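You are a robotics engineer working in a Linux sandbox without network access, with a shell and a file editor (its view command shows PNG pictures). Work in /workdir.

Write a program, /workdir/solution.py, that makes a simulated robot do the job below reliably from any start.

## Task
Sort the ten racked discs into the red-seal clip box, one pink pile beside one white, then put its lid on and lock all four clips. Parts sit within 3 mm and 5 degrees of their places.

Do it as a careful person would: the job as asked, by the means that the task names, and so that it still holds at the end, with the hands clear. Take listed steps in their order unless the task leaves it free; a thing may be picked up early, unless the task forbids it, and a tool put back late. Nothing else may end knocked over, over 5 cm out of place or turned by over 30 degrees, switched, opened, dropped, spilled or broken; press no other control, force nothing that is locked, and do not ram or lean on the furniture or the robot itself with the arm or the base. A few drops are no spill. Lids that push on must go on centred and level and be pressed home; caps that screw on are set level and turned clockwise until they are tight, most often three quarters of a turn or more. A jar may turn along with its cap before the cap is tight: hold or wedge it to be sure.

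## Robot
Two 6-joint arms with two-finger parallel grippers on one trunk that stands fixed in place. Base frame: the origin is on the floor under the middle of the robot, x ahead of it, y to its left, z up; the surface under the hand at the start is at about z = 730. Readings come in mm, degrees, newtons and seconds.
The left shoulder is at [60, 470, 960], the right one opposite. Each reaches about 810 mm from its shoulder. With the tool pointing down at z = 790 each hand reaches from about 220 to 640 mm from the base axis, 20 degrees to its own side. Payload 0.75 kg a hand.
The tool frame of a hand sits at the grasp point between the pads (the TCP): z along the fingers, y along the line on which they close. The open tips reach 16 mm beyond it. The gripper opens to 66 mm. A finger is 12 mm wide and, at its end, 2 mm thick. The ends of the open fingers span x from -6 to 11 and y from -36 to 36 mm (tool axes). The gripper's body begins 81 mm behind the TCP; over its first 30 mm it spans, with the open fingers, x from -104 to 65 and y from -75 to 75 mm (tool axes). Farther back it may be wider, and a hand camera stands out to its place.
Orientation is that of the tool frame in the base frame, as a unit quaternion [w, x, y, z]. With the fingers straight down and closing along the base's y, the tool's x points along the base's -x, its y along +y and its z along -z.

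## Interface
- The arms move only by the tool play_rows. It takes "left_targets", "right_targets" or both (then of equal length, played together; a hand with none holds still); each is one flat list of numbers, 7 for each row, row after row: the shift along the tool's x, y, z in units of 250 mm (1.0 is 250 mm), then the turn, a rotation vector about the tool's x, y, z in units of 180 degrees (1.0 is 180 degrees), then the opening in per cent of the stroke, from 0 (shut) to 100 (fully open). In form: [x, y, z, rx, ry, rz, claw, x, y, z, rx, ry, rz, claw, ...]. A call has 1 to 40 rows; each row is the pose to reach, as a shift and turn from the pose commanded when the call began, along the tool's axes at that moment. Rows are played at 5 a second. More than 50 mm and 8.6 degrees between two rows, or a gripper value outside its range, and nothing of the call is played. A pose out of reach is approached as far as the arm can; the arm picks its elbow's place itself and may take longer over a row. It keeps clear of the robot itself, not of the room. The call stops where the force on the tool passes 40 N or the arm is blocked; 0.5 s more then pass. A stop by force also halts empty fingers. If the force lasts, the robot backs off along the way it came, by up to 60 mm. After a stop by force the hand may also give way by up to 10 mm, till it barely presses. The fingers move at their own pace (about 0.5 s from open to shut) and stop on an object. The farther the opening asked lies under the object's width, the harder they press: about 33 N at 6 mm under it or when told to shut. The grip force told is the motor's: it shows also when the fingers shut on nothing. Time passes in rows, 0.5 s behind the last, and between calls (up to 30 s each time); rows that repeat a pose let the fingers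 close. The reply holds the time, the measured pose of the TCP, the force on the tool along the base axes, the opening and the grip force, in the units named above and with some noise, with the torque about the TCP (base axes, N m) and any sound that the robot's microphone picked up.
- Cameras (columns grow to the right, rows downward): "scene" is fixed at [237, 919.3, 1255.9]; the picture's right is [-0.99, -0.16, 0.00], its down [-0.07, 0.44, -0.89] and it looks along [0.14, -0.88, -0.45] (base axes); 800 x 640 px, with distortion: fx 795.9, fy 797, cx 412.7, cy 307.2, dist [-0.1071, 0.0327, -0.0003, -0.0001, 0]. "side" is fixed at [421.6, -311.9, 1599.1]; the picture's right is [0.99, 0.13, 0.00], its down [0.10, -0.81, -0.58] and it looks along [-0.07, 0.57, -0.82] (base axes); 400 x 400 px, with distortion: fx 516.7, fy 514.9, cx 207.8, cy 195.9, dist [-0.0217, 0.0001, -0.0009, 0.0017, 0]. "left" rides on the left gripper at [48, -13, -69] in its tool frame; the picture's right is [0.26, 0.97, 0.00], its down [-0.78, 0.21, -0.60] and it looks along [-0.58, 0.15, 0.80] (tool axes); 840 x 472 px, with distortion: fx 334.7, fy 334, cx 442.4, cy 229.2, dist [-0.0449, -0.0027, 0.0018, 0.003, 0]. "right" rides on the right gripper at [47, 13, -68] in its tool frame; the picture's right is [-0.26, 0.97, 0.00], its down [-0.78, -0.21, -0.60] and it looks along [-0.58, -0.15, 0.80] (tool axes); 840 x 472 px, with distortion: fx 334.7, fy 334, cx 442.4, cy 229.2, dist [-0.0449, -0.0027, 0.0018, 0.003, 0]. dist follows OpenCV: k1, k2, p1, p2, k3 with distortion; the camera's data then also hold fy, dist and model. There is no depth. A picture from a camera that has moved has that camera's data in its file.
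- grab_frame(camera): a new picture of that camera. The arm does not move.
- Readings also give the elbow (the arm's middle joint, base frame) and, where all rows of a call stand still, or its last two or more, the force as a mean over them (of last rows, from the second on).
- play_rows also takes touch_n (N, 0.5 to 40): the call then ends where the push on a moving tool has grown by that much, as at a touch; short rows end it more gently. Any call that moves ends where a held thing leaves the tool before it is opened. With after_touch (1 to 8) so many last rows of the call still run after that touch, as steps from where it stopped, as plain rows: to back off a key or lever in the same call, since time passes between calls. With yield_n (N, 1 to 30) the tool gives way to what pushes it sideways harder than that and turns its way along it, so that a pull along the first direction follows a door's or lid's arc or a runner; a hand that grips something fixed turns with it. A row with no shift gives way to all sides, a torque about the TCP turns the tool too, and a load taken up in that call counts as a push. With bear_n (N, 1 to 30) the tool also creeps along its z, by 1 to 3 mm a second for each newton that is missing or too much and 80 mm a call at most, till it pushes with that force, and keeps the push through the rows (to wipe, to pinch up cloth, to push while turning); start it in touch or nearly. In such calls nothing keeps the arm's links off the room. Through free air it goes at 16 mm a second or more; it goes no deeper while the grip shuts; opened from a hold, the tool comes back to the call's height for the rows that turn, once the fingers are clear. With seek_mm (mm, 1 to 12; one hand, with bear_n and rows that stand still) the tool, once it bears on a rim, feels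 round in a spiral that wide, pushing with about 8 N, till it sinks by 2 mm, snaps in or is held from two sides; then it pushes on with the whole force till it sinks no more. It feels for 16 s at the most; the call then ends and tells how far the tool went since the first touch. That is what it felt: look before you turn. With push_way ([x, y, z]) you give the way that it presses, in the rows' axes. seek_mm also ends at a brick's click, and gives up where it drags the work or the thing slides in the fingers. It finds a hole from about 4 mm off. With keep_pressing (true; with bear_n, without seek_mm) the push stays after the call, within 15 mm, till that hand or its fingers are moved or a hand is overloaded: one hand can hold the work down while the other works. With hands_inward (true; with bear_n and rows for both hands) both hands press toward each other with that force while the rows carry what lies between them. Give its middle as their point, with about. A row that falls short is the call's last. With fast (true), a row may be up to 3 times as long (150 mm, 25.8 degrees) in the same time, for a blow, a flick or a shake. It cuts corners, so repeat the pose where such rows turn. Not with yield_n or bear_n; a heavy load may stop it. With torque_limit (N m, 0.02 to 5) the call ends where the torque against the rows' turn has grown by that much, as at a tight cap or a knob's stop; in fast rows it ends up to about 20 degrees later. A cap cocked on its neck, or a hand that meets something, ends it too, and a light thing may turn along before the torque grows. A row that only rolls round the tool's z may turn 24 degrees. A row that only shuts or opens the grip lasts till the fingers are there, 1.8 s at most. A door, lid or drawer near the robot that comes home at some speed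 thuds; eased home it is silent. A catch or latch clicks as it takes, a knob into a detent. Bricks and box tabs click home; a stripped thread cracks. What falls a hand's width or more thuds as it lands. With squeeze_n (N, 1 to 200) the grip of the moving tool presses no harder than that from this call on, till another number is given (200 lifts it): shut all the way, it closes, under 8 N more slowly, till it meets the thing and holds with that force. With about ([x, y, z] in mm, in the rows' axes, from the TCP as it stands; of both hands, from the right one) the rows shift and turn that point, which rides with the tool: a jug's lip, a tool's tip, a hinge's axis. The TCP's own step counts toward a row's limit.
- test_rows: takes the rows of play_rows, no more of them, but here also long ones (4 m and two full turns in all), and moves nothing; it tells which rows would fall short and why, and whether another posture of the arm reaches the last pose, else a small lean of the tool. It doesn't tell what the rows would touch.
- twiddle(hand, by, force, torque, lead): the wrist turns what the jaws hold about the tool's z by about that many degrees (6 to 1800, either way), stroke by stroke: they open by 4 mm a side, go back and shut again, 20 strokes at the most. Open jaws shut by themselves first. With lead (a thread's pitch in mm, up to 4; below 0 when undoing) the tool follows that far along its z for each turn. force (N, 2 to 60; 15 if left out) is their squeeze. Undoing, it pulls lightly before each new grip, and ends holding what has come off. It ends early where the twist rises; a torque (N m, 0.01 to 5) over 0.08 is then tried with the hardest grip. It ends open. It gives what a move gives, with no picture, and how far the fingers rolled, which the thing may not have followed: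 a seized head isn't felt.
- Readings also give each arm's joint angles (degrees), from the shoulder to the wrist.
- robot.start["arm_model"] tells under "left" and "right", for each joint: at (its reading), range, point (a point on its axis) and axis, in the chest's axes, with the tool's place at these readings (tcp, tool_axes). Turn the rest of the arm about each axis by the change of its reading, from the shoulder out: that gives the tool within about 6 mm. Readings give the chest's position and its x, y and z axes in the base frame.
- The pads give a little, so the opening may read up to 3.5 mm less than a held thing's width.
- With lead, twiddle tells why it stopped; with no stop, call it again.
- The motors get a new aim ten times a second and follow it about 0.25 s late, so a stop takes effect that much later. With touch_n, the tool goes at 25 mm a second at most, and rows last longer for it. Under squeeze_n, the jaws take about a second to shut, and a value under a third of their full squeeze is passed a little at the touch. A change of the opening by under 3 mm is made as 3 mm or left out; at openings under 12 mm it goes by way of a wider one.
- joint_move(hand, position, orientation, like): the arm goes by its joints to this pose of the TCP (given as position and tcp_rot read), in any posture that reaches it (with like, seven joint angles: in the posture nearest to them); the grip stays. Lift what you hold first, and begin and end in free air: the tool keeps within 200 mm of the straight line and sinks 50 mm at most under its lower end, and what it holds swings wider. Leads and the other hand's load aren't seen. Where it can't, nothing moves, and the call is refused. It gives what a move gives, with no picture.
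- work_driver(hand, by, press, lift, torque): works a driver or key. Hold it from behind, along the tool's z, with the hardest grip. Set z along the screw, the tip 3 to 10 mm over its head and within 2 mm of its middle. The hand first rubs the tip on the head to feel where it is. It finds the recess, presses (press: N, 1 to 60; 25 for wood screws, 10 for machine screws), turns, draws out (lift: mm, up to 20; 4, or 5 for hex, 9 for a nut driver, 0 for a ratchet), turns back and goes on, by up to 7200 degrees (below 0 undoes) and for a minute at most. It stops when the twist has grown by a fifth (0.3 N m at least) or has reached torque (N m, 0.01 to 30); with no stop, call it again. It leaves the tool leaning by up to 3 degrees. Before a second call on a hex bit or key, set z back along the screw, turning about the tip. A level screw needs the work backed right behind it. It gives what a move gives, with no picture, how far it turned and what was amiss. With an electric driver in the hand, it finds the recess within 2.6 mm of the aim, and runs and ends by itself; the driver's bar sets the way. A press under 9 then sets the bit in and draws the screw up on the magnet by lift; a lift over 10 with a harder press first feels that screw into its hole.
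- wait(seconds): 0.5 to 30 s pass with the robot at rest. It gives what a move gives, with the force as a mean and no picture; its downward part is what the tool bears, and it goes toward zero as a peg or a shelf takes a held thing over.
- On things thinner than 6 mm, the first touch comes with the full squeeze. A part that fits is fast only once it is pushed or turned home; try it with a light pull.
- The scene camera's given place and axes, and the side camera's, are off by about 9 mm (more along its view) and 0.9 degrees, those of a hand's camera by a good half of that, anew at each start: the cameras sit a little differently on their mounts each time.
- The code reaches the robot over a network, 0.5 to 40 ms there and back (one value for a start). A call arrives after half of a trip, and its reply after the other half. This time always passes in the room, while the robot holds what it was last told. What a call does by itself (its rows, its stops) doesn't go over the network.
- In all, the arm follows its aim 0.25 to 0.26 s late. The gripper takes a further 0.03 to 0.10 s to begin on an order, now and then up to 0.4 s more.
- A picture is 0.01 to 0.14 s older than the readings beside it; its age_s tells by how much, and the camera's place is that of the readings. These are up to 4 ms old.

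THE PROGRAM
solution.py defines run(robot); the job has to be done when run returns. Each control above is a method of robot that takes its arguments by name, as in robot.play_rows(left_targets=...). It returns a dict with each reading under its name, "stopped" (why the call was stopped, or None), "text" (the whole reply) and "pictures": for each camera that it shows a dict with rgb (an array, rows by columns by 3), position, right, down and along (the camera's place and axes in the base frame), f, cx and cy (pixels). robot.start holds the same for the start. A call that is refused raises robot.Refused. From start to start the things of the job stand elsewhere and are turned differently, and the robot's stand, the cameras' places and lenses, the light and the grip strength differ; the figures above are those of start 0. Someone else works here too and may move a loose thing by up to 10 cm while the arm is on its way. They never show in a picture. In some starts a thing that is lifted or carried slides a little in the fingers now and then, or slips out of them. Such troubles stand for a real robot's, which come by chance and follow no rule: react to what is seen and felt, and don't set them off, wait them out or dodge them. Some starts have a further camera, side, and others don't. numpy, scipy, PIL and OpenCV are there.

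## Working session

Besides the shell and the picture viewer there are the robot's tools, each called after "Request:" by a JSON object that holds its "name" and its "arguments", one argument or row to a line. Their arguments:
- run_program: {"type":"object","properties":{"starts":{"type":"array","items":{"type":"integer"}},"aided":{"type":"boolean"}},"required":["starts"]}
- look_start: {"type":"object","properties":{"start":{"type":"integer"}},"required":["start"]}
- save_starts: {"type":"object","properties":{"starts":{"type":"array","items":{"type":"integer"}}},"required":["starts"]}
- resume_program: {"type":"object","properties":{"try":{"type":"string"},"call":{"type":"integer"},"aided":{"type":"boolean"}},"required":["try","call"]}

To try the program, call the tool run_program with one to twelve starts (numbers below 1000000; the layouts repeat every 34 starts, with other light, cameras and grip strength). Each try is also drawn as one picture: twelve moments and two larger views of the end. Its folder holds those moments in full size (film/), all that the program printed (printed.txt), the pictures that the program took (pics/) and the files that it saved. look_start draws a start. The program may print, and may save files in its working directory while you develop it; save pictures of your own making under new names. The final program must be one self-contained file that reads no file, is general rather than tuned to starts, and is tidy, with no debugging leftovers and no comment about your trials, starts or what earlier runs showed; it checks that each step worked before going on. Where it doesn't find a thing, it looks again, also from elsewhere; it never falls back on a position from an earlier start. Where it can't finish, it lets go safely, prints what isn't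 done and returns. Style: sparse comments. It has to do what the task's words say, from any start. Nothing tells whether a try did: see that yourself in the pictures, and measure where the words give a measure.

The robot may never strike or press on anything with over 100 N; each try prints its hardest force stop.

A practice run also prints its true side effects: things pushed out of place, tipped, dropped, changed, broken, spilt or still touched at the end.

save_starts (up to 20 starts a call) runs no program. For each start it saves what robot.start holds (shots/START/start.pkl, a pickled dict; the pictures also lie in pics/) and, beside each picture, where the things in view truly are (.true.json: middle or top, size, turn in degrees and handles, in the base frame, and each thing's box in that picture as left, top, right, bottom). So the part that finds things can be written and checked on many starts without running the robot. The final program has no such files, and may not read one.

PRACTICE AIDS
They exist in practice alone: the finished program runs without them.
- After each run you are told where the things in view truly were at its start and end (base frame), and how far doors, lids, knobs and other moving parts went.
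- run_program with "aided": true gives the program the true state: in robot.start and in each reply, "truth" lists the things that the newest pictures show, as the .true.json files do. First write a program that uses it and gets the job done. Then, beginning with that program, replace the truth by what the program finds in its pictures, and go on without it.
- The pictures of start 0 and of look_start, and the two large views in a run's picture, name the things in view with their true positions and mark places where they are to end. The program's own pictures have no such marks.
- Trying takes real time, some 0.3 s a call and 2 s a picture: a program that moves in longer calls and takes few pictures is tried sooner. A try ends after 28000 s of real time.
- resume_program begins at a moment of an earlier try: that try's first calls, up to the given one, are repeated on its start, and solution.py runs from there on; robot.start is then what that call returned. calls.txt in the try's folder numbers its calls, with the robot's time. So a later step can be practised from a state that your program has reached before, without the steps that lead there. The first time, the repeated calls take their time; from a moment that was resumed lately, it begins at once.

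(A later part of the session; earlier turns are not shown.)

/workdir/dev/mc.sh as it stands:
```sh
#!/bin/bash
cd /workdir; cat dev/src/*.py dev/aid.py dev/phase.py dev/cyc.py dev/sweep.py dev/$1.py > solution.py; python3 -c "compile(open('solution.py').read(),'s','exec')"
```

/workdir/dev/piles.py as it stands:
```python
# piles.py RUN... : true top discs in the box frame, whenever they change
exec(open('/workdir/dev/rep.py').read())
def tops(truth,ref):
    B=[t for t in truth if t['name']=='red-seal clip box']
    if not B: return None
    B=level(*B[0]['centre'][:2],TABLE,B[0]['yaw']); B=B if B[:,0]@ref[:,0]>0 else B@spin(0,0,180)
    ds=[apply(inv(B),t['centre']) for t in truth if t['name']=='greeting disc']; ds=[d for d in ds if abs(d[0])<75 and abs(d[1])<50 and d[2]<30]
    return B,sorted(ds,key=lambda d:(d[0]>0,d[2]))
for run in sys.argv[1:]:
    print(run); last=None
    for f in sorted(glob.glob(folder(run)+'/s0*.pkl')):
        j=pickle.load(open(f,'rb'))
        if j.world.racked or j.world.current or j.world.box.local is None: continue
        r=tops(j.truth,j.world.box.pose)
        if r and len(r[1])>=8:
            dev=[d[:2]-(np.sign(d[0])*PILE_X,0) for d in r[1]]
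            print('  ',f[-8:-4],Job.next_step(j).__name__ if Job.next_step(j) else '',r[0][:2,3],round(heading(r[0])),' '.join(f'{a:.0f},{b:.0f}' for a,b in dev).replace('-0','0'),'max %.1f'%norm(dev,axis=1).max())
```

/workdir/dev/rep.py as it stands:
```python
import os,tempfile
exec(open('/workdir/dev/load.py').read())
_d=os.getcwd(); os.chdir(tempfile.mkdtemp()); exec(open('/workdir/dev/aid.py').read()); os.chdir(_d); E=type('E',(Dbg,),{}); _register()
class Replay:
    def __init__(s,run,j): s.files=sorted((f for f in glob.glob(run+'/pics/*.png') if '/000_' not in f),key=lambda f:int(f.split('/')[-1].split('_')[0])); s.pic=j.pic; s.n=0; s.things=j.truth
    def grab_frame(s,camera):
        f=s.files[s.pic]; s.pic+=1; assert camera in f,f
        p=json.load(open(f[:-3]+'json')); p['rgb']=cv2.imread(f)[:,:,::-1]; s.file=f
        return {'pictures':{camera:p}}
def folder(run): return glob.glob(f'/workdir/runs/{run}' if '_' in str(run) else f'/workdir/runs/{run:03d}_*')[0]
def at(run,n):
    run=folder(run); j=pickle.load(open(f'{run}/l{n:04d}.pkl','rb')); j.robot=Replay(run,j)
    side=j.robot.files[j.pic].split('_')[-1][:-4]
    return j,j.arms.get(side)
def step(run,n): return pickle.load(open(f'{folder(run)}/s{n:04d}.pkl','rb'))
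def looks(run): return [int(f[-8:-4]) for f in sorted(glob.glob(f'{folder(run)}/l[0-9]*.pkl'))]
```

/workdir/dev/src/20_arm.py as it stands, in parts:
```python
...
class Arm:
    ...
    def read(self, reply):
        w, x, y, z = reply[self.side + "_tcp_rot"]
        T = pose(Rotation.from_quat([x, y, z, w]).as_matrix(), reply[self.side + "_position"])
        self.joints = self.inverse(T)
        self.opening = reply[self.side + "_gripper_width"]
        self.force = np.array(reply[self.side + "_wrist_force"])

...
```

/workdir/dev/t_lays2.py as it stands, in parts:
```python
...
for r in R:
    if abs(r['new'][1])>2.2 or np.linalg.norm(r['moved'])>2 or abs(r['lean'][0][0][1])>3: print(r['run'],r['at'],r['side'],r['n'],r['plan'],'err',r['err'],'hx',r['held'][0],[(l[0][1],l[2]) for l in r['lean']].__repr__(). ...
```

Request:
{"name": "run_program", "arguments": {
  "starts": [179,189,178,186,17,192,193,194,195,196],
  "aided": true
}}

```text
start 179: the program ran to its end; ended at 683 s after 539 calls; force stops 0; side effects: none; picture: runs/114_start179/film.png
truly, at the start (base frame, mm): red-seal clip box middle [338.0, 102.0, 760.0], turned -42.0 degrees; greeting disc middle [340.0, 297.0, 775.0], turned -67.0 degrees; greeting disc middle [373.0, 311.0, 775.0], turned -67.0 degrees; greeting disc middle [406.0, 325.0, 775.0], turned -67.0 degrees; greeting disc middle [440.0, 339.0, 775.0], turned -67.0 degrees; greeting disc middle [473.0, 353.0, 775.0], turned -67.0 degrees; greeting disc middle [228.0, -94.0, 775.0], turned -99.0 degrees; greeting disc middle [263.0, -100.0, 775.0], turned -99.0 degrees; greeting disc middle [299.0, -106.0, 775.0], turned -99.0 degrees; greeting disc middle [334.0, -112.0, 775.0], turned -99.0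 degrees; greeting disc middle [370.0, -118.0, 775.0], turned -99.0 degrees; red-seal lid middle [493.0, 10.0, 776.0], turned -111.0 degrees; red lid one-dot clip middle [460.0, -76.0, 780.0], turned to 0.0 degrees (shut 90.0, open 0.0); disc rack middle [299.0, -106.0, 744.0], turned -99.0 degrees; red lid four-dot clip middle [433.0, 33.0, 780.0], turned to 0.0 degrees (shut 90.0, open 0.0); lid block middle [493.0, 10.0, 752.0], turned -111.0 degrees
truly, at the end (base frame, mm): red-seal clip box middle [336.0, 105.0, 760.0], turned -41.0 degrees; greeting disc middle [312.0, 128.0, 734.0], turned -124.0 degrees; greeting disc middle [362.0, 80.0, 733.0], turned -140.0 degrees; greeting disc middle [311.0, 127.0, 733.0], turned -123.0 degrees; greeting disc middle [311.0, 128.0, 736.0], turned -123.0 degrees; greeting disc middle [362.0, 80.0, 735.0], turned -140.0 degrees; greeting disc middle [363.0, 81.0, 737.0], turned -122.0 degrees; greeting disc middle [312.0, 128.0, 737.0], turned -144.0 degrees; greeting disc middle [362.0, 80.0, 736.0], turned -123.0 degrees; greeting disc middle [311.0, 127.0, 739.0], turned -152.0 degrees; greeting disc middle [312.0, 129.0, 740.0], turned -153.0 degrees; red-seal lid middle [336.0, 105.0, 792.0], turned -41.0 degrees; disc rack middle [405.0, 326.0, 744.0], turned -67.0 degrees; red lid three-dot clip middle [274.0, 160.0, 785.0], turned to 90.0 degrees (shut 90.0, open 0.0)
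truly, parts that move: red lid one-dot clip turns from 90 (shut) to 0 (open) degrees: 0 at the start, 0 to 90 on the way, 90 at the end; red lid four-dot clip turns from 90 (shut) to 0 (open) degrees: 0 at the start, 0 to 90 on the way, 90 at the end; red lid three-dot clip turns from 90 (shut) to 0 (open) degrees: 0 at the start, 0 to 90 on the way, 90 at the end; red lid two-dot clip turns from 90 (shut) to 0 (open) degrees: 0 at the start, 0 to 90 on the way, 90 at the end

start 189: the program ran to its end; ended at 679 s after 522 calls; force stops 0; side effects: none; picture: runs/114_start189/film.png
truly, at the start (base frame, mm): red-seal clip box middle [318.0, 47.0, 760.0], turned -7.0 degrees; greeting disc middle [223.0, 238.0, 775.0], turned -91.0 degrees; greeting disc middle [259.0, 238.0, 775.0], turned -91.0 degrees; greeting disc middle [295.0, 237.0, 775.0], turned -91.0 degrees; greeting disc middle [331.0, 236.0, 775.0], turned -91.0 degrees; greeting disc middle [367.0, 235.0, 775.0], turned -91.0 degrees; greeting disc middle [389.0, -159.0, 775.0], turned -110.0 degrees; greeting disc middle [423.0, -171.0, 775.0], turned -110.0 degrees; greeting disc middle [457.0, -184.0, 775.0], turned -110.0 degrees; greeting disc middle [490.0, -196.0, 775.0], turned -110.0 degrees; greeting disc middle [524.0, -208.0, 775.0], turned -110.0 degrees; red-seal lid middle [494.0, 68.0, 776.0], turned -85.0 degrees; disc rack middle [457.0, -184.0, 744.0], turned -110.0 degrees; red lid one-dot clip middle [503.0, -24.0, 780.0], turned to 0.0 degrees (shut 90.0, open 0.0); red lid four-dot clip middle [429.0, 62.0, 780.0], turned to 0.0 degrees (shut 90.0, open 0.0); lid block middle [494.0, 68.0, 752.0], turned -85.0 degrees
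truly, at the end (base frame, mm): red-seal clip box middle [320.0, 46.0, 760.0], turned -7.0 degrees; greeting disc middle [285.0, 53.0, 739.0], turned -94.0 degrees; greeting disc middle [356.0, 43.0, 733.0], turned -105.0 degrees; greeting disc middle [285.0, 53.0, 733.0], turned -90.0 degrees; greeting disc middle [286.0, 54.0, 734.0], turned -89.0 degrees; greeting disc middle [356.0, 44.0, 734.0], turned -107.0 degrees; greeting disc middle [356.0, 42.0, 736.0], turned -103.0 degrees; greeting disc middle [285.0, 53.0, 736.0], turned -90.0 degrees; greeting disc middle [355.0, 39.0, 737.0], turned -101.0 degrees; greeting disc middle [287.0, 54.0, 738.0], turned -79.0 degrees; greeting disc middle [284.0, 50.0, 740.0], turned -75.0 degrees; red-seal lid middle [320.0, 46.0, 792.0], turned -6.0 degrees; disc rack middle [294.0, 235.0, 744.0], turned -91.0 degrees
truly, parts that move: red lid one-dot clip turns from 90 (shut) to 0 (open) degrees: 0 at the start, 0 to 90 on the way, 90 at the end; red lid four-dot clip turns from 90 (shut) to 0 (open) degrees: 0 at the start, 0 to 90 on the way, 90 at the end; red lid three-dot clip turns from 90 (shut) to 0 (open) degrees: 0 at the start, 0 to 90 on the way, 90 at the end; red lid two-dot clip turns from 90 (shut) to 0 (open) degrees: 0 at the start, 0 to 90 on the way, 90 at the end

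start 178: the program ran to its end; ended at 654 s after 526 calls; force stops 0; side effects: none; picture: runs/114_start178/film.png
truly, at the start (base frame, mm): red-seal clip box middle [321.0, 18.0, 760.0], turned -43.0 degrees; greeting disc middle [241.0, 186.0, 775.0], turned -80.0 degrees; greeting disc middle [276.0, 193.0, 775.0], turned -80.0 degrees; greeting disc middle [312.0, 199.0, 775.0], turned -80.0 degrees; greeting disc middle [347.0, 206.0, 775.0], turned -80.0 degrees; greeting disc middle [383.0, 212.0, 775.0], turned -80.0 degrees; greeting disc middle [303.0, -140.0, 775.0], turned -113.0 degrees; greeting disc middle [336.0, -154.0, 775.0], turned -113.0 degrees; greeting disc middle [369.0, -168.0, 775.0], turned -113.0 degrees; greeting disc middle [402.0, -182.0, 775.0], turned -113.0 degrees; greeting disc middle [435.0, -197.0, 775.0], turned -113.0 degrees; red-seal lid middle [507.0, 30.0, 776.0], turned -94.0 degrees; red lid four-dot clip middle [442.0, 35.0, 780.0], turned to 0.0 degrees (shut 90.0, open 0.0); disc rack middle [312.0, 199.0, 744.0], turned -80.0 degrees; red lid three-dot clip middle [514.0, 122.0, 780.0], turned to 0.0 degrees (shut 90.0, open 0.0); lid block middle [507.0, 30.0, 752.0], turned -94.0 degrees
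truly, at the end (base frame, mm): red-seal clip box middle [319.0, 23.0, 760.0], turned -43.0 degrees; greeting disc middle [293.0, 48.0, 736.0], turned -125.0 degrees; greeting disc middle [345.0, -1.0, 733.0], turned -140.0 degrees; greeting disc middle [293.0, 47.0, 733.0], turned -125.0 degrees; greeting disc middle [293.0, 47.0, 734.0], turned -125.0 degrees; greeting disc middle [344.0, -1.0, 735.0], turned -140.0 degrees; greeting disc middle [344.0, -2.0, 737.0], turned -144.0 degrees; greeting disc middle [292.0, 47.0, 740.0], turned -125.0 degrees; greeting disc middle [345.0, -2.0, 736.0], turned -140.0 degrees; greeting disc middle [293.0, 45.0, 737.0], turned -126.0 degrees; greeting disc middle [291.0, 46.0, 739.0], turned -127.0 degrees; red-seal lid middle [319.0, 23.0, 792.0], turned -43.0 degrees; disc rack middle [315.0, 200.0, 744.0], turned -79.0 degrees
truly, parts that move: red lid four-dot clip turns from 90 (shut) to 0 (open) degrees: 0 at the start, 0 to 90 on the way, 90 at the end; red lid three-dot clip turns from 90 (shut) to 0 (open) degrees: 0 at the start, 0 to 90 on the way, 90 at the end; red lid one-dot clip turns from 90 (shut) to 0 (open) degrees: 0 at the start, 0 to 90 on the way, 90 at the end; red lid two-dot clip turns from 90 (shut) to 0 (open) degrees: 0 at the start, 0 to 90 on the way, 90 at the end

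start 186: the program ran to its end; ended at 658 s after 529 calls; force stops 0; side effects: none; picture: runs/114_start186/film.png
truly, at the start (base frame, mm): red-seal clip box middle [327.0, -34.0, 760.0], turned 20.0 degrees; greeting disc middle [244.0, 202.0, 775.0], turned -95.0 degrees; greeting disc middle [280.0, 199.0, 775.0], turned -95.0 degrees; greeting disc middle [316.0, 195.0, 775.0], turned -95.0 degrees; greeting disc middle [352.0, 192.0, 775.0], turned -95.0 degrees; greeting disc middle [387.0, 189.0, 775.0], turned -95.0 degrees; greeting disc middle [324.0, -233.0, 775.0], turned -87.0 degrees; greeting disc middle [360.0, -231.0, 775.0], turned -87.0 degrees; greeting disc middle [396.0, -229.0, 775.0], turned -87.0 degrees; greeting disc middle [432.0, -226.0, 775.0], turned -87.0 degrees; greeting disc middle [468.0, -224.0, 775.0], turned -87.0 degrees; red-seal lid middle [511.0, -45.0, 776.0], turned -103.0 degrees; disc rack middle [396.0, -229.0, 744.0], turned -87.0 degrees; red lid one-dot clip middle [490.0, -135.0, 780.0], turned to 0.0 degrees (shut 90.0, open 0.0); red lid four-dot clip middle [447.0, -31.0, 780.0], turned to 0.0 degrees (shut 90.0, open 0.0); disc rack middle [316.0, 195.0, 744.0], turned -95.0 degrees
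truly, at the end (base frame, mm): red-seal clip box middle [325.0, -36.0, 760.0], turned 20.0 degrees; greeting disc middle [356.0, -23.0, 734.0], turned -79.0 degrees; greeting disc middle [291.0, -46.0, 735.0], turned -63.0 degrees; greeting disc middle [356.0, -23.0, 733.0], turned -77.0 degrees; greeting disc middle [356.0, -23.0, 736.0], turned -77.0 degrees; greeting disc middle [291.0, -47.0, 733.0], turned -61.0 degrees; greeting disc middle [292.0, -49.0, 737.0], turned -62.0 degrees; greeting disc middle [356.0, -24.0, 740.0], turned -78.0 degrees; greeting disc middle [291.0, -48.0, 736.0], turned -60.0 degrees; greeting disc middle [356.0, -24.0, 739.0], turned -77.0 degrees; greeting disc middle [357.0, -24.0, 737.0], turned -78.0 degrees; red-seal lid middle [325.0, -36.0, 792.0], turned -160.0 degrees; disc rack middle [313.0, 197.0, 744.0], turned -94.0 degrees; disc rack middle [397.0, -229.0, 744.0], turned -86.0 degrees
truly, parts that move: red lid one-dot clip turns from 90 (shut) to 0 (open) degrees: 0 at the start, 0 to 90 on the way, 90 at the end; red lid four-dot clip turns from 90 (shut) to 0 (open) degrees: 0 at the start, 0 to 90 on the way, 90 at the end; red lid three-dot clip turns from 90 (shut) to 0 (open) degrees: 0 at the start, 0 to 90 on the way, 90 at the end; red lid two-dot clip turns from 90 (shut) to 0 (open) degrees: 0 at the start, 0 to 90 on the way, 90 at the end

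start 17: the program ran to its end; ended at 652 s after 504 calls; force stops 0; side effects: none; picture: runs/114_start17/film.png
truly, at the start (base frame, mm): red-seal clip box middle [358.0, 193.0, 760.0], turned -84.0 degrees; greeting disc middle [265.0, 352.0, 775.0], turned -75.0 degrees; greeting disc middle [300.0, 361.0, 775.0], turned -75.0 degrees; greeting disc middle [335.0, 371.0, 775.0], turned -75.0 degrees; greeting disc middle [370.0, 380.0, 775.0], turned -75.0 degrees; greeting disc middle [404.0, 389.0, 775.0], turned -75.0 degrees; greeting disc middle [261.0, 45.0, 775.0], turned -98.0 degrees; greeting disc middle [296.0, 40.0, 775.0], turned -98.0 degrees; greeting disc middle [332.0, 35.0, 775.0], turned -98.0 degrees; greeting disc middle [368.0, 30.0, 775.0], turned -98.0 degrees; greeting disc middle [403.0, 25.0, 775.0], turned -98.0 degrees; red-seal lid middle [493.0, 197.0, 776.0], turned -84.0 degrees; disc rack middle [332.0, 35.0, 744.0], turned -98.0 degrees; red lid four-dot clip middle [429.0, 191.0, 780.0], turned to 0.0 degrees (shut 90.0, open 0.0); red lid one-dot clip middle [503.0, 105.0, 780.0], turned to 0.0 degrees (shut 90.0, open 0.0); disc rack middle [335.0, 371.0, 744.0], turned -75.0 degrees
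truly, at the end (base frame, mm): red-seal clip box middle [356.0, 194.0, 760.0], turned -84.0 degrees; greeting disc middle [352.0, 229.0, 734.0], turned -2.0 degrees; greeting disc middle [360.0, 158.0, 737.0], turned 14.0 degrees; greeting disc middle [352.0, 229.0, 733.0], turned -3.0 degrees; greeting disc middle [352.0, 229.0, 736.0], turned -2.0 degrees; greeting disc middle [360.0, 158.0, 735.0], turned 13.0 degrees; greeting disc middle [353.0, 230.0, 739.0], turned -2.0 degrees; greeting disc middle [360.0, 158.0, 733.0], turned 15.0 degrees; greeting disc middle [353.0, 229.0, 737.0], turned -2.0 degrees; greeting disc middle [353.0, 227.0, 740.0], turned -2.0 degrees; red-seal lid middle [356.0, 194.0, 792.0], turned -84.0 degrees; disc rack middle [333.0, 371.0, 744.0], turned -75.0 degrees; red lid three-dot clip middle [348.0, 276.0, 785.0], turned to 90.0 degrees (shut 90.0, open 0.0); red lid four-dot clip middle [301.0, 188.0, 785.0], turned to 90.0 degrees (shut 90.0, open 0.0); red lid two-dot clip middle [411.0, 199.0, 785.0], turned to 90.0 degrees (shut 90.0, open 0.0)
truly, parts that move: red lid four-dot clip turns from 90 (shut) to 0 (open) degrees: 0 at the start, 0 to 90 on the way, 90 at the end; red lid one-dot clip turns from 90 (shut) to 0 (open) degrees: 0 at the start, 0 to 90 on the way, 90 at the end; red lid three-dot clip turns from 90 (shut) to 0 (open) degrees: 0 at the start, 0 to 90 on the way, 90 at the end; red lid two-dot clip turns from 90 (shut) to 0 (open) degrees: 0 at the start, 0 to 90 on the way, 90 at the end

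start 192: the program ran to its end; ended at 674 s after 514 calls; force stops 0; side effects: none; picture: runs/114_start192/film.png
truly, at the start (base frame, mm): red-seal clip box middle [318.0, 154.0, 760.0], turned -137.0 degrees; greeting disc middle [250.0, 364.0, 775.0], turned -89.0 degrees; greeting disc middle [286.0, 365.0, 775.0], turned -89.0 degrees; greeting disc middle [322.0, 365.0, 775.0], turned -89.0 degrees; greeting disc middle [358.0, 365.0, 775.0], turned -89.0 degrees; greeting disc middle [394.0, 366.0, 775.0], turned -89.0 degrees; greeting disc middle [351.0, -27.0, 775.0], turned -95.0 degrees; greeting disc middle [387.0, -30.0, 775.0], turned -95.0 degrees; greeting disc middle [423.0, -33.0, 775.0], turned -95.0 degrees; greeting disc middle [459.0, -36.0, 775.0], turned -95.0 degrees; greeting disc middle [495.0, -39.0, 775.0], turned -95.0 degrees; red-seal lid middle [489.0, 143.0, 776.0], turned -104.0 degrees; disc rack middle [423.0, -33.0, 744.0], turned -95.0 degrees; red lid one-dot clip middle [467.0, 53.0, 780.0], turned to 0.0 degrees (shut 90.0, open 0.0); disc rack middle [322.0, 365.0, 744.0], turned -89.0 degrees; red lid three-dot clip middle [510.0, 233.0, 780.0], turned to 0.0 degrees (shut 90.0, open 0.0)
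truly, at the end (base frame, mm): red-seal clip box middle [315.0, 157.0, 760.0], turned -136.0 degrees; greeting disc middle [342.0, 181.0, 734.0], turned -55.0 degrees; greeting disc middle [291.0, 133.0, 735.0], turned -41.0 degrees; greeting disc middle [342.0, 180.0, 733.0], turned -55.0 degrees; greeting disc middle [342.0, 181.0, 736.0], turned -55.0 degrees; greeting disc middle [291.0, 133.0, 733.0], turned -38.0 degrees; greeting disc middle [291.0, 134.0, 736.0], turned -59.0 degrees; greeting disc middle [343.0, 180.0, 737.0], turned -24.0 degrees; greeting disc middle [291.0, 133.0, 737.0], turned -59.0 degrees; greeting disc middle [342.0, 181.0, 739.0], turned -22.0 degrees; greeting disc middle [340.0, 180.0, 740.0], turned 156.0 degrees; red-seal lid middle [315.0, 157.0, 792.0], turned 44.0 degrees; disc rack middle [325.0, 365.0, 744.0], turned -89.0 degrees; red lid two-dot clip middle [277.0, 196.0, 785.0], turned to 90.0 degrees (shut 90.0, open 0.0); red lid one-dot clip middle [375.0, 214.0, 785.0], turned to 90.0 degrees (shut 90.0, open 0.0)
truly, parts that move: red lid one-dot clip turns from 90 (shut) to 0 (open) degrees: 0 at the start, 0 to 90 on the way, 90 at the end; red lid three-dot clip turns from 90 (shut) to 0 (open) degrees: 0 at the start, 0 to 90 on the way, 90 at the end; red lid four-dot clip turns from 90 (shut) to 0 (open) degrees: 0 at the start, 0 to 90 on the way, 90 at the end; red lid two-dot clip turns from 90 (shut) to 0 (open) degrees: 0 at the start, 0 to 90 on the way, 90 at the end

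start 193: the program ran to its end; ended at 672 s after 507 calls; force stops 0; side effects: none; picture: runs/114_start193/film.png
truly, at the start (base frame, mm): red-seal clip box middle [306.0, 213.0, 760.0], turned -107.0 degrees; greeting disc middle [282.0, 457.0, 775.0], turned -99.0 degrees; greeting disc middle [317.0, 451.0, 775.0], turned -99.0 degrees; greeting disc middle [353.0, 445.0, 775.0], turned -99.0 degrees; greeting disc middle [388.0, 439.0, 775.0], turned -99.0 degrees; greeting disc middle [424.0, 434.0, 775.0], turned -99.0 degrees; greeting disc middle [304.0, -52.0, 775.0], turned -84.0 degrees; greeting disc middle [340.0, -48.0, 775.0], turned -84.0 degrees; greeting disc middle [376.0, -44.0, 775.0], turned -84.0 degrees; greeting disc middle [411.0, -40.0, 775.0], turned -84.0 degrees; greeting disc middle [447.0, -36.0, 775.0], turned -84.0 degrees; red-seal lid middle [481.0, 185.0, 776.0], turned -111.0 degrees; disc rack middle [376.0, -44.0, 744.0], turned -84.0 degrees; red lid one-dot clip middle [449.0, 99.0, 780.0], turned to 0.0 degrees (shut 90.0, open 0.0); disc rack middle [353.0, 445.0, 744.0], turned -99.0 degrees; red lid four-dot clip middle [421.0, 209.0, 780.0], turned to 0.0 degrees (shut 90.0, open 0.0)
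truly, at the end (base frame, mm): red-seal clip box middle [306.0, 209.0, 760.0], turned -106.0 degrees; greeting disc middle [316.0, 244.0, 736.0], turned 172.0 degrees; greeting disc middle [295.0, 177.0, 734.0], turned 156.0 degrees; greeting disc middle [316.0, 244.0, 733.0], turned 170.0 degrees; greeting disc middle [316.0, 243.0, 734.0], turned 171.0 degrees; greeting disc middle [296.0, 175.0, 733.0], turned 155.0 degrees; greeting disc middle [297.0, 175.0, 736.0], turned -18.0 degrees; greeting disc middle [315.0, 244.0, 738.0], turned -6.0 degrees; greeting disc middle [296.0, 177.0, 737.0], turned -26.0 degrees; greeting disc middle [316.0, 244.0, 739.0], turned -4.0 degrees; greeting disc middle [315.0, 243.0, 740.0], turned -6.0 degrees; red-seal lid middle [306.0, 209.0, 792.0], turned 74.0 degrees; disc rack middle [352.0, 445.0, 744.0], turned -98.0 degrees; red lid one-dot clip middle [329.0, 289.0, 785.0], turned to 90.0 degrees (shut 90.0, open 0.0); red lid two-dot clip middle [253.0, 225.0, 785.0], turned to 90.0 degrees (shut 90.0, open 0.0); red lid four-dot clip middle [359.0, 194.0, 785.0], turned to 90.0 degrees (shut 90.0, open 0.0)
truly, parts that move: red lid one-dot clip turns from 90 (shut) to 0 (open) degrees: 0 at the start, 0 to 90 on the way, 90 at the end; red lid four-dot clip turns from 90 (shut) to 0 (open) degrees: 0 at the start, 0 to 90 on the way, 90 at the end; red lid three-dot clip turns from 90 (shut) to 0 (open) degrees: 0 at the start, 0 to 90 on the way, 90 at the end; red lid two-dot clip turns from 90 (shut) to 0 (open) degrees: 0 at the start, 0 to 90 on the way, 90 at the end

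start 194: the program ran to its end; ended at 665 s after 507 calls; force stops 0; side effects: none; picture: runs/114_start194/film.png
truly, at the start (base frame, mm): red-seal clip box middle [298.0, 47.0, 760.0], turned -57.0 degrees; greeting disc middle [356.0, 212.0, 775.0], turned -53.0 degrees; greeting disc middle [385.0, 234.0, 775.0], turned -53.0 degrees; greeting disc middle [413.0, 256.0, 775.0], turned -53.0 degrees; greeting disc middle [442.0, 278.0, 775.0], turned -53.0 degrees; greeting disc middle [471.0, 300.0, 775.0], turned -53.0 degrees; greeting disc middle [245.0, -145.0, 775.0], turned -87.0 degrees; greeting disc middle [281.0, -143.0, 775.0], turned -87.0 degrees; greeting disc middle [317.0, -142.0, 775.0], turned -87.0 degrees; greeting disc middle [353.0, -140.0, 775.0], turned -87.0 degrees; greeting disc middle [389.0, -138.0, 775.0], turned -87.0 degrees; red-seal lid middle [484.0, 56.0, 776.0], turned -93.0 degrees; disc rack middle [317.0, -142.0, 744.0], turned -87.0 degrees; red lid one-dot clip middle [480.0, -36.0, 780.0], turned to 0.0 degrees (shut 90.0, open 0.0); red lid four-dot clip middle [419.0, 59.0, 780.0], turned to 0.0 degrees (shut 90.0, open 0.0); lid block middle [484.0, 56.0, 752.0], turned -93.0 degrees
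truly, at the end (base frame, mm): red-seal clip box middle [302.0, 44.0, 760.0], turned -58.0 degrees; greeting disc middle [281.0, 73.0, 736.0], turned -139.0 degrees; greeting disc middle [319.0, 14.0, 733.0], turned 41.0 degrees; greeting disc middle [282.0, 73.0, 733.0], turned -140.0 degrees; greeting disc middle [282.0, 73.0, 734.0], turned -139.0 degrees; greeting disc middle [320.0, 15.0, 735.0], turned 39.0 degrees; greeting disc middle [320.0, 15.0, 737.0], turned -125.0 degrees; greeting disc middle [282.0, 73.0, 737.0], turned -169.0 degrees; greeting disc middle [320.0, 15.0, 736.0], turned 11.0 degrees; greeting disc middle [281.0, 73.0, 739.0], turned -170.0 degrees; greeting disc middle [281.0, 71.0, 740.0], turned -143.0 degrees; red-seal lid middle [302.0, 44.0, 792.0], turned -57.0 degrees; disc rack middle [413.0, 256.0, 744.0], turned -53.0 degrees
truly, parts that move: red lid one-dot clip turns from 90 (shut) to 0 (open) degrees: 0 at the start, 0 to 90 on the way, 90 at the end; red lid four-dot clip turns from 90 (shut) to 0 (open) degrees: 0 at the start, 0 to 90 on the way, 90 at the end; red lid three-dot clip turns from 90 (shut) to 0 (open) degrees: 0 at the start, 0 to 90 on the way, 90 at the end; red lid two-dot clip turns from 90 (shut) to 0 (open) degrees: 0 at the start, 0 to 90 on the way, 90 at the end

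start 195: the program ran to its end; ended at 689 s after 539 calls; force stops 0; side effects: none; picture: runs/114_start195/film.png
truly, at the start (base frame, mm): red-seal clip box middle [325.0, 152.0, 760.0], turned 136.0 degrees; greeting disc middle [289.0, 365.0, 775.0], turned -83.0 degrees; greeting disc middle [325.0, 369.0, 775.0], turned -83.0 degrees; greeting disc middle [360.0, 374.0, 775.0], turned -83.0 degrees; greeting disc middle [396.0, 378.0, 775.0], turned -83.0 degrees; greeting disc middle [432.0, 382.0, 775.0], turned -83.0 degrees; greeting disc middle [259.0, -16.0, 775.0], turned -94.0 degrees; greeting disc middle [295.0, -18.0, 775.0], turned -94.0 degrees; greeting disc middle [331.0, -21.0, 775.0], turned -94.0 degrees; greeting disc middle [367.0, -24.0, 775.0], turned -94.0 degrees; greeting disc middle [403.0, -26.0, 775.0], turned -94.0 degrees; red-seal lid middle [503.0, 188.0, 776.0], turned -91.0 degrees; disc rack middle [331.0, -21.0, 744.0], turned -94.0 degrees; red lid one-dot clip middle [502.0, 95.0, 780.0], turned to 0.0 degrees (shut 90.0, open 0.0); red lid four-dot clip middle [438.0, 188.0, 780.0], turned to 0.0 degrees (shut 90.0, open 0.0); red lid three-dot clip middle [504.0, 280.0, 780.0], turned to 0.0 degrees (shut 90.0, open 0.0)
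truly, at the end (base frame, mm): red-seal clip box middle [319.0, 160.0, 760.0], turned 136.0 degrees; greeting disc middle [292.0, 184.0, 734.0], turned -126.0 degrees; greeting disc middle [344.0, 135.0, 737.0], turned -141.0 degrees; greeting disc middle [292.0, 185.0, 733.0], turned -126.0 degrees; greeting disc middle [293.0, 185.0, 736.0], turned -126.0 degrees; greeting disc middle [344.0, 135.0, 736.0], turned -141.0 degrees; greeting disc middle [344.0, 135.0, 735.0], turned -141.0 degrees; greeting disc middle [292.0, 184.0, 739.0], turned -137.0 degrees; greeting disc middle [344.0, 134.0, 733.0], turned -141.0 degrees; greeting disc middle [291.0, 184.0, 737.0], turned -137.0 degrees; greeting disc middle [292.0, 185.0, 740.0], turned -145.0 degrees; red-seal lid middle [319.0, 160.0, 792.0], turned -43.0 degrees; disc rack middle [362.0, 374.0, 744.0], turned -83.0 degrees; red lid three-dot clip middle [258.0, 217.0, 785.0], turned to 90.0 degrees (shut 90.0, open 0.0); red lid two-dot clip middle [356.0, 200.0, 785.0], turned to 90.0 degrees (shut 90.0, open 0.0)
truly, parts that move: red lid one-dot clip turns from 90 (shut) to 0 (open) degrees: 0 at the start, 0 to 90 on the way, 90 at the end; red lid four-dot clip turns from 90 (shut) to 0 (open) degrees: 0 at the start, 0 to 90 on the way, 90 at the end; red lid three-dot clip turns from 90 (shut) to 0 (open) degrees: 0 at the start, 0 to 90 on the way, 90 at the end; red lid two-dot clip turns from 90 (shut) to 0 (open) degrees: 0 at the start, 0 to 90 on the way, 90 at the end

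start 196: the program ran to its end; ended at 742 s after 571 calls; force stops 0; side effects: none; picture: runs/114_start196/film.png
truly, at the start (base frame, mm): red-seal clip box middle [340.0, 207.0, 760.0], turned 117.0 degrees; greeting disc middle [258.0, 397.0, 775.0], turned -87.0 degrees; greeting disc middle [294.0, 398.0, 775.0], turned -87.0 degrees; greeting disc middle [330.0, 400.0, 775.0], turned -87.0 degrees; greeting disc middle [366.0, 402.0, 775.0], turned -87.0 degrees; greeting disc middle [402.0, 403.0, 775.0], turned -87.0 degrees; greeting disc middle [372.0, -50.0, 775.0], turned -88.0 degrees; greeting disc middle [408.0, -49.0, 775.0], turned -88.0 degrees; greeting disc middle [444.0, -48.0, 775.0], turned -88.0 degrees; greeting disc middle [480.0, -47.0, 775.0], turned -88.0 degrees; greeting disc middle [516.0, -46.0, 775.0], turned -88.0 degrees; red-seal lid middle [513.0, 184.0, 776.0], turned -108.0 degrees; disc rack middle [330.0, 400.0, 744.0], turned -87.0 degrees; red lid four-dot clip middle [451.0, 204.0, 780.0], turned to 0.0 degrees (shut 90.0, open 0.0); red lid three-dot clip middle [541.0, 272.0, 780.0], turned to 0.0 degrees (shut 90.0, open 0.0); disc rack middle [444.0, -48.0, 744.0], turned -88.0 degrees
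truly, at the end (base frame, mm): red-seal clip box middle [342.0, 204.0, 760.0], turned 117.0 degrees; greeting disc middle [327.0, 236.0, 736.0], turned -145.0 degrees; greeting disc middle [358.0, 173.0, 735.0], turned -161.0 degrees; greeting disc middle [327.0, 235.0, 733.0], turned -146.0 degrees; greeting disc middle [327.0, 235.0, 734.0], turned -146.0 degrees; greeting disc middle [358.0, 173.0, 733.0], turned -161.0 degrees; greeting disc middle [358.0, 173.0, 736.0], turned 15.0 degrees; greeting disc middle [327.0, 236.0, 739.0], turned -175.0 degrees; greeting disc middle [360.0, 174.0, 737.0], turned 5.0 degrees; greeting disc middle [326.0, 235.0, 737.0], turned -175.0 degrees; greeting disc middle [327.0, 234.0, 740.0], turned 60.0 degrees; red-seal lid middle [342.0, 204.0, 792.0], turned -62.0 degrees; disc rack middle [335.0, 400.0, 744.0], turned -87.0 degrees; red lid three-dot clip middle [304.0, 277.0, 785.0], turned to 90.0 degrees (shut 90.0, open 0.0); red lid two-dot clip middle [391.0, 230.0, 785.0], turned to 90.0 degrees (shut 90.0, open 0.0); red lid four-dot clip middle [293.0, 179.0, 785.0], turned to 90.0 degrees (shut 90.0, open 0.0)
truly, parts that move: red lid four-dot clip turns from 90 (shut) to 0 (open) degrees: 0 at the start, 0 to 90 on the way, 90 at the end; red lid three-dot clip turns from 90 (shut) to 0 (open) degrees: 0 at the start, 0 to 90 on the way, 90 at the end; red lid one-dot clip turns from 90 (shut) to 0 (open) degrees: 0 at the start, 0 to 90 on the way, 90 at the end; red lid two-dot clip turns from 90 (shut) to 0 (open) degrees: 0 at the start, 0 to 90 on the way, 90 at the end
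```

```bash
cd /workdir; python3 dev/sumr.py 114 | cut -c1-230 | sed 's/ heard.*//'; grep -c square_pile runs/114_*/log.txt | tr '\n' ' '
```

```text
114_start17 steps 31 #492 inspect t=618 misfit ['2.8', '0.6', '0.7']
     pick_l:2.1 lay_li(0mm 0d):1.3 seat_l(0mm 0d):1.3 lock_c(1mm 1d):2.1 lock_c(1mm 0d):2.2 lock_c(1mm 0d):1.5 lock_c(1mm 0d):1.2 inspec(2mm 1d):2.2
       -1,0 -1,0 -1,0 -1,0 0,1 0,0 0,1 0,-1 0,-1 -2,1
       -1,0 -1,0 -1,0 -1,0 0,0 0,0 0,0 0,-1 1,-1 -2,0
114_start178 steps 33 #515 inspect t=626 misfit ['4.5', '4.0', '1.5']
     pick_l:1.6 lay_li(0mm 0d):1.6 seat_l(0mm 0d):1.6 lock_c(2mm 0d):1.6 lock_c(0mm 0d):2.4 lock_c(0mm 0d):1.6 lock_c(1mm 0d):1.6 inspec(2mm 0d):2.4
       0,-2 1,-1 0,0 0,0 1,-1 0,-1 0,-1 -1,1 1,1 1,-1
       0,0 1,1 -1,1 0,1 0,0 0,0 1,-1 -1,2 1,2 1,1
114_start179 steps 31 #528 inspect t=652 misfit ['3.6', '1.3']
     pick_l:1.9 lay_li(0mm 0d):1.9 seat_l(0mm 0d):1.9 lock_c(2mm 0d):1.9 lock_c(2mm 0d):2.7 lock_c(1mm 0d):1.9 lock_c(3mm 1d):2.6 inspec(0mm 0d):2.8
       0,2 1,1 0,0 -1,0 0,1 1,-1 -1,0 0,0 -1,0 1,-1
       -1,2 -1,2 -1,2 -1,0 -2,0 -2,-2 -1,-1 -2,-2 -2,0 -1,-2
114_start186 steps 31 #518 inspect t=625 misfit ['3.1', '0.6']
     pick_l:1.9 lay_li(0mm 0d):1.9 seat_l(0mm 0d):1.9 lock_c(1mm 0d):2.1 lock_c(1mm 0d):1.9 lock_c(1mm 0d):2.1 lock_c(0mm 0d):2.1 inspec(1mm 0d):2.4
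       0,-1 -1,0 0,-1 0,-2 1,1 0,1 0,0 -1,-1 1,0 1,0
       0,1 0,2 -1,0 0,-1 -2,2 -2,2 -2,2 -1,0 -2,1 -2,1
114_start189 steps 32 #511 inspect t=650 misfit ['3.4', '1.3']
     pick_l:4.8 lay_li(0mm 0d):4.8 seat_l(0mm 0d):4.8 lock_c(4mm 0d):4.5 lock_c(0mm 0d):4.8 lock_c(1mm 0d):5.4 lock_c(1mm 0d):4.3 inspec(1mm 1d):4.2
       -1,-1 -1,-2 0,0 0,3 0,-3 -1,-4 0,-3 -2,-5 0,-3 1,0
       -1,-1 -1,-2 -1,0 0,3 0,-3 -1,-4 0,-3 -2,-4 0,-3 1,0
114_start192 steps 31 #503 inspect t=643 misfit ['5.2', '3.6', '0.8']
     pick_l:2.4 lay_li(0mm 0d):2.4 seat_l(0mm 0d):2.4 lock_c(1mm 180d):2.4 lock_c(1mm 1d):3.0 lock_c(3mm 0d):3.0 lock_c(1mm 0d):2.2 inspec(1mm 0d):3.0
       -1,1 0,0 0,0 0,0 -1,-1 -1,-1 -1,-1 -1,-2 -1,1 1,1
       0,2 -1,1 -1,1 -1,3 -1,1 1,1 -1,1 -1,1 -2,0 -1,1
114_start193 steps 31 #495 inspect t=638 misfit ['5.9', '3.9', '0.9', '0.9']
     pick_l:2.8 lay_li(0mm 0d):2.8 seat_l(0mm 0d):2.8 lock_c(4mm 180d):2.8 lock_c(2mm 0d):2.4 lock_c(2mm 0d):1.8 lock_c(2mm 1d):2.3 inspec(2mm 0d):2.3
       0,1 1,1 0,0 2,1 1,2 0,0 1,2 1,2 1,2 0,1
       -1,0 0,0 -1,0 -1,-1 -1,0 0,-1 0,0 -2,-2 0,1 -2,-1
114_start194 steps 31 #496 inspect t=637 misfit ['6.5', '2.1']
     pick_l:1.8 lay_li(0mm 0d):1.8 seat_l(0mm 0d):1.8 lock_c(0mm 0d):1.8 lock_c(1mm 1d):3.2 lock_c(1mm 1d):2.7 lock_c(1mm 1d):3.2 inspec(2mm 0d):3.7
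       -1,1 0,0 0,0 -1,1 1,0 0,0 1,0 0,0 1,0 -1,2
       1,1 1,0 1,0 1,0 0,2 0,2 0,2 0,2 0,2 -1,4
114_start195 steps 31 #528 inspect t=658 misfit ['2.9', '5.1', '1.5', '1.6', '0.3']
     pick_l:1.7 lay_li(0mm 0d):1.7 seat_l(0mm 0d):1.7 lock_c(3mm 1d):1.2 lock_c(6mm 1d):1.7 lock_c(1mm 0d):1.7 lock_c(1mm 0d):2.2 inspec(3mm 0d):2.7
       -1,1 0,1 0,1 -1,0 1,-1 1,0 1,-1 1,1 1,0 1,-1
       -1,1 0,1 0,1 0,1 1,1 1,1 1,0 2,2 1,1 1,1
114_start196 steps 34 #559 inspect t=709 misfit ['5.9', '3.6', '1.1']
     pick_l:1.8 lay_li(0mm 0d):1.8 seat_l(0mm 0d):1.8 lock_c(3mm 1d):1.2 lock_c(0mm 0d):2.7 lock_c(1mm 0d):3.2 lock_c(1mm 0d):2.7 inspec(2mm 0d):2.5
       0,1 0,2 0,1 -1,-1 0,-1 0,-2 0,-2 0,0 0,-1 0,0
       0,0 0,0 0,0 0,-2 -1,-1 -1,-1 0,-1 0,0 0,-1 -2,0
runs/114_start17/log.txt:0 runs/114_start178/log.txt:1 runs/114_start179/log.txt:0 runs/114_start186/log.txt:0 runs/114_start189/log.txt:0 runs/114_start192/log.txt:0 runs/114_start193/log.txt:0 runs/114_start194/log.txt:0 runs/114_start195/log.txt:0 runs/114_start196/log.txt:1 
```

```bash
cd /workdir; grep "true piles\|est piles\|LEAN\|plan " runs/114_start189/log.txt | tail -22 | sed 's/corr\[[^]]*\]//; s/Ebox\[[^]]*\]//; s/Elid\[[^]]*\]//; s/np.float64//; s/array//g; s/  */ /g' | cut -c1-250
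```

```text
 true piles [-36.2 -0.4 3. ] [-36.1 -1.4 5. ] [-36.5 1.6 6. ] [35.3 -0.7 3. ] [35.5 -1.7 5. ] [35.3 -0.7 6. ]
 est piles [([35.4, -0.3]), ([-36.9, 1.5])] 
 plan pink ((10.224759257783532), (0, 8, 0))
 #264 r t0.1 o28.6 !r0:0/15 !box:14/22 disc:38/39 P:12/12 W:27/28 LEAN[35.8 -3.8 13.4] slope11 finger-0.0 true[36.7 -3.6 14. ]T12
 #266 r t0.1 o28.6 !r0:0/15 box:21/27 disc:39/39 P:22/22 W:27/28 LEAN[35.9 -2.4 13.4] slope11 finger2.8 true[36.6 -2.6 14. ]T12
 #268 r t0.1 o28.6 !r0:0/15 box:22/33 disc:37/39 P:20/20 W:25/27 LEAN[36. -1.1 13.5] slope11 finger5.3 true[36.3 -0.6 14. ]T12
 true piles [-36.2 -0.4 3. ] [-36.1 -1.4 5. ] [-36.5 1.6 6. ] [36.3 -0.6 3. ] [35.5 -1.7 5. ] [36.3 -0.6 6. ] [35.3 -0.7 7. ]
 est piles [([35.1, -0.5]), ([-36.9, 1.6])] 
 plan pink ((2.3267737410826905), (0, 24, 180))
 #302 l t0.2 o27.5 box:20/29 disc:45/45 !P:13/29 W:25/27 LEAN[36.3 -1.8 15.1] slope13 finger1.2 true[36.6 -2.6 15. ]T13
 #304 l t0.1 o27.5 box:20/25 disc:47/47 P:20/32 W:30/30 LEAN[36.5 0.4 15.3] slope13 finger5.6 true[37.3 -0.5 16. ]T13
 true piles [-35.2 -0.3 3. ] [-35.1 -1.3 5. ] [-35.5 1.7 6. ] [36.3 -0.6 3. ] [36.5 -1.6 5. ] [36.3 -0.6 6. ] [34.4 -0.8 7. ] [36.2 0.4 9. ]
 est piles [([35.1, -0.2]), ([-36.7, 1.9])] 
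 plan white ((2.049174976344293), (0, 24, 180))
 #359 r t0.2 o28.6 r0:24/24 box:36/50 lid:49/64 !disc:19/49 P:17/17 W:21/26 LEAN[-35.4 0. 14.7] slope13 finger2.6 true[-36.4 2.2 10. ]T175
 true piles [-36. -1.8 3. ] [-35.9 -2.8 5. ] [-35.1 -0.7 6. ] [-35.4 2.3 7. ] [36.3 -1.2 3. ] [36.4 -2.2 5. ] [36.3 -1.2 6. ] [34.3 -1.4 7. ] [36.2 -0.2 9. ]
 est piles [([34.2, -0. ]), ([-36.3, 2. ])] 
 plan pink ((10.408383287559996), (0, 8, 0))
 #398 r t0.1 o27.5 !r0:0/14 box:26/29 disc:38/39 !P:3/10 W:27/27 LEAN[35.5 2.9 16.5] slope12 finger3.3 true[36.2 -0.2 11. ]T5 [36.8 3.9 18. ]T14
 #400 r t0.2 o27.5 !r0:1/15 box:22/25 disc:39/39 P:12/12 W:28/28 LEAN[35.4 -0.5 16.6] slope12 finger-0.3 true[35.4 -2.3 11. ]T5 [36.2 -0.2 18. ]T14
 true piles [-36.1 -0.8 3. ] [-36. -1.8 4. ] [-35.2 0.3 6. ] [-35.5 3.3 7. ] [35.5 -3.3 3. ] [34.6 -4.4 4. ] [35.5 -3.3 6. ] [33.7 -4.5 8. ]T1 [35.5 -3.3 9. ]T1 [36.2 -0.2 10. ]T1
 est piles [([35.4, -0.5]), ([-36.3, 2. ])] 
```

```bash
cd /workdir; awk 'length>120 {print FILENAME":"FNR": "$0}' dev/src/*.py | sed 's#dev/src/##'; cat dev/src/*.py > /tmp/all.py; python3 - <<'E'
import ast,re,collections
src=open('/tmp/all.py').read(); t=ast.parse(src)
words=collections.Counter(re.findall(r'[A-Za-z_]\w*',src))
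defs=set()
for n in ast.walk(t):
    if isinstance(n,(ast.FunctionDef,ast.ClassDef)): defs.add(n.name)
    if isinstance(n,ast.Name) and isinstance(n.ctx,ast.Store): defs.add(n.id)
    if isinstance(n,ast.Attribute) and isinstance(n.ctx,ast.Store): defs.add(n.attr)
    if isinstance(n,ast.alias): defs.add(n.asname or n.name)
    if isinstance(n,ast.arg): defs.add(n.arg)
print('once:',[d for d in defs if words[d]==1])
loads={n.attr for n in ast.walk(t) if isinstance(n,ast.Attribute) and isinstance(n.ctx,ast.Load)}
print('attr never read:',{n.attr for n in ast.walk(t) if isinstance(n,ast.Attribute) and isinstance(n.ctx,ast.Store)}-loads)
for f in ast.walk(t):
    if isinstance(f,ast.FunctionDef):
        st={n.id for n in ast.walk(f) if isinstance(n,ast.Name) and isinstance(n.ctx,ast.Store)}|{a.arg for a in f.args.args}
        ld={n.id for n in ast.walk(f) if isinstance(n,ast.Name) and isinstance(n.ctx,ast.Load)}
        if st-ld-{'_','self'}: print(f.name,st-ld-{'_','self'})
E
```

```text
30_world.py:276:         return top is not None and len(faces) >= needed * min(2, len(discs)) and all(face < 0.75 * top for face in faces)
60_job.py:28:     return pile @ spin(0, 0, way) @ shift(DISC_R - 0.8, 0, 0) @ spin(0, -tilt, 0) @ up(2 * DISC_R) @ spin(0, 0, -90) @ DOWN
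60_job.py:37:     foot = spin(0, 0, PILE_END[colour]) @ shift(PILE_X - 2, side * (DISC_R + DISC_T / 2 + 0.9 + out), BOX_FLOOR - 0.5 + height)
60_job.py:49:     corner = level(72.8 * end, 45.3 * side, 4.8 * abs(np.sin(np.radians(lean))) - 2.0, np.degrees(np.arctan2(side, end)))
60_job.py:61:     return touch @ shift(4.5 - depth, 0, 0) @ spin(0, roll, 0) @ spin(0, 0, flip) @ DOWN @ spin(0, lean, 0) @ shift(*-TIP)
60_job.py:188:                 shots.append((View(arm.side, self.robot.grab_frame(camera=arm.side)["pictures"][arm.side]), arm.opening))
60_job.py:523:         world.place(world.disc, inv(world.box.pose) @ leaning(pile, way, 90 - slopes[-1]) @ up(DISC_R), LEANING, world.box)
60_job.py:671:         world.cover[world.block[world.lid], world.block[world.lid]] += A @ np.diag(np.square((1.5, 0.8, 0.6, 4, 4, 3))) @ A.T
60_job.py:745:         """A lid that rests on the flange hangs beside it at its lowest corner; pushed from there, it drops all round."""
60_job.py:768:         """Ways to lock the open clips, as (cost, arm, clip, plan). Only a first try may come close to the robot's base."""
60_job.py:774:                 first, last, off = (L @ straddle(k, outer, *plan)[0] for outer in (FLAP_ARC[0], FLAP_ARC[-1], FLAP_LEFT))
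once: ['run']
attr never read: {'force'}
```

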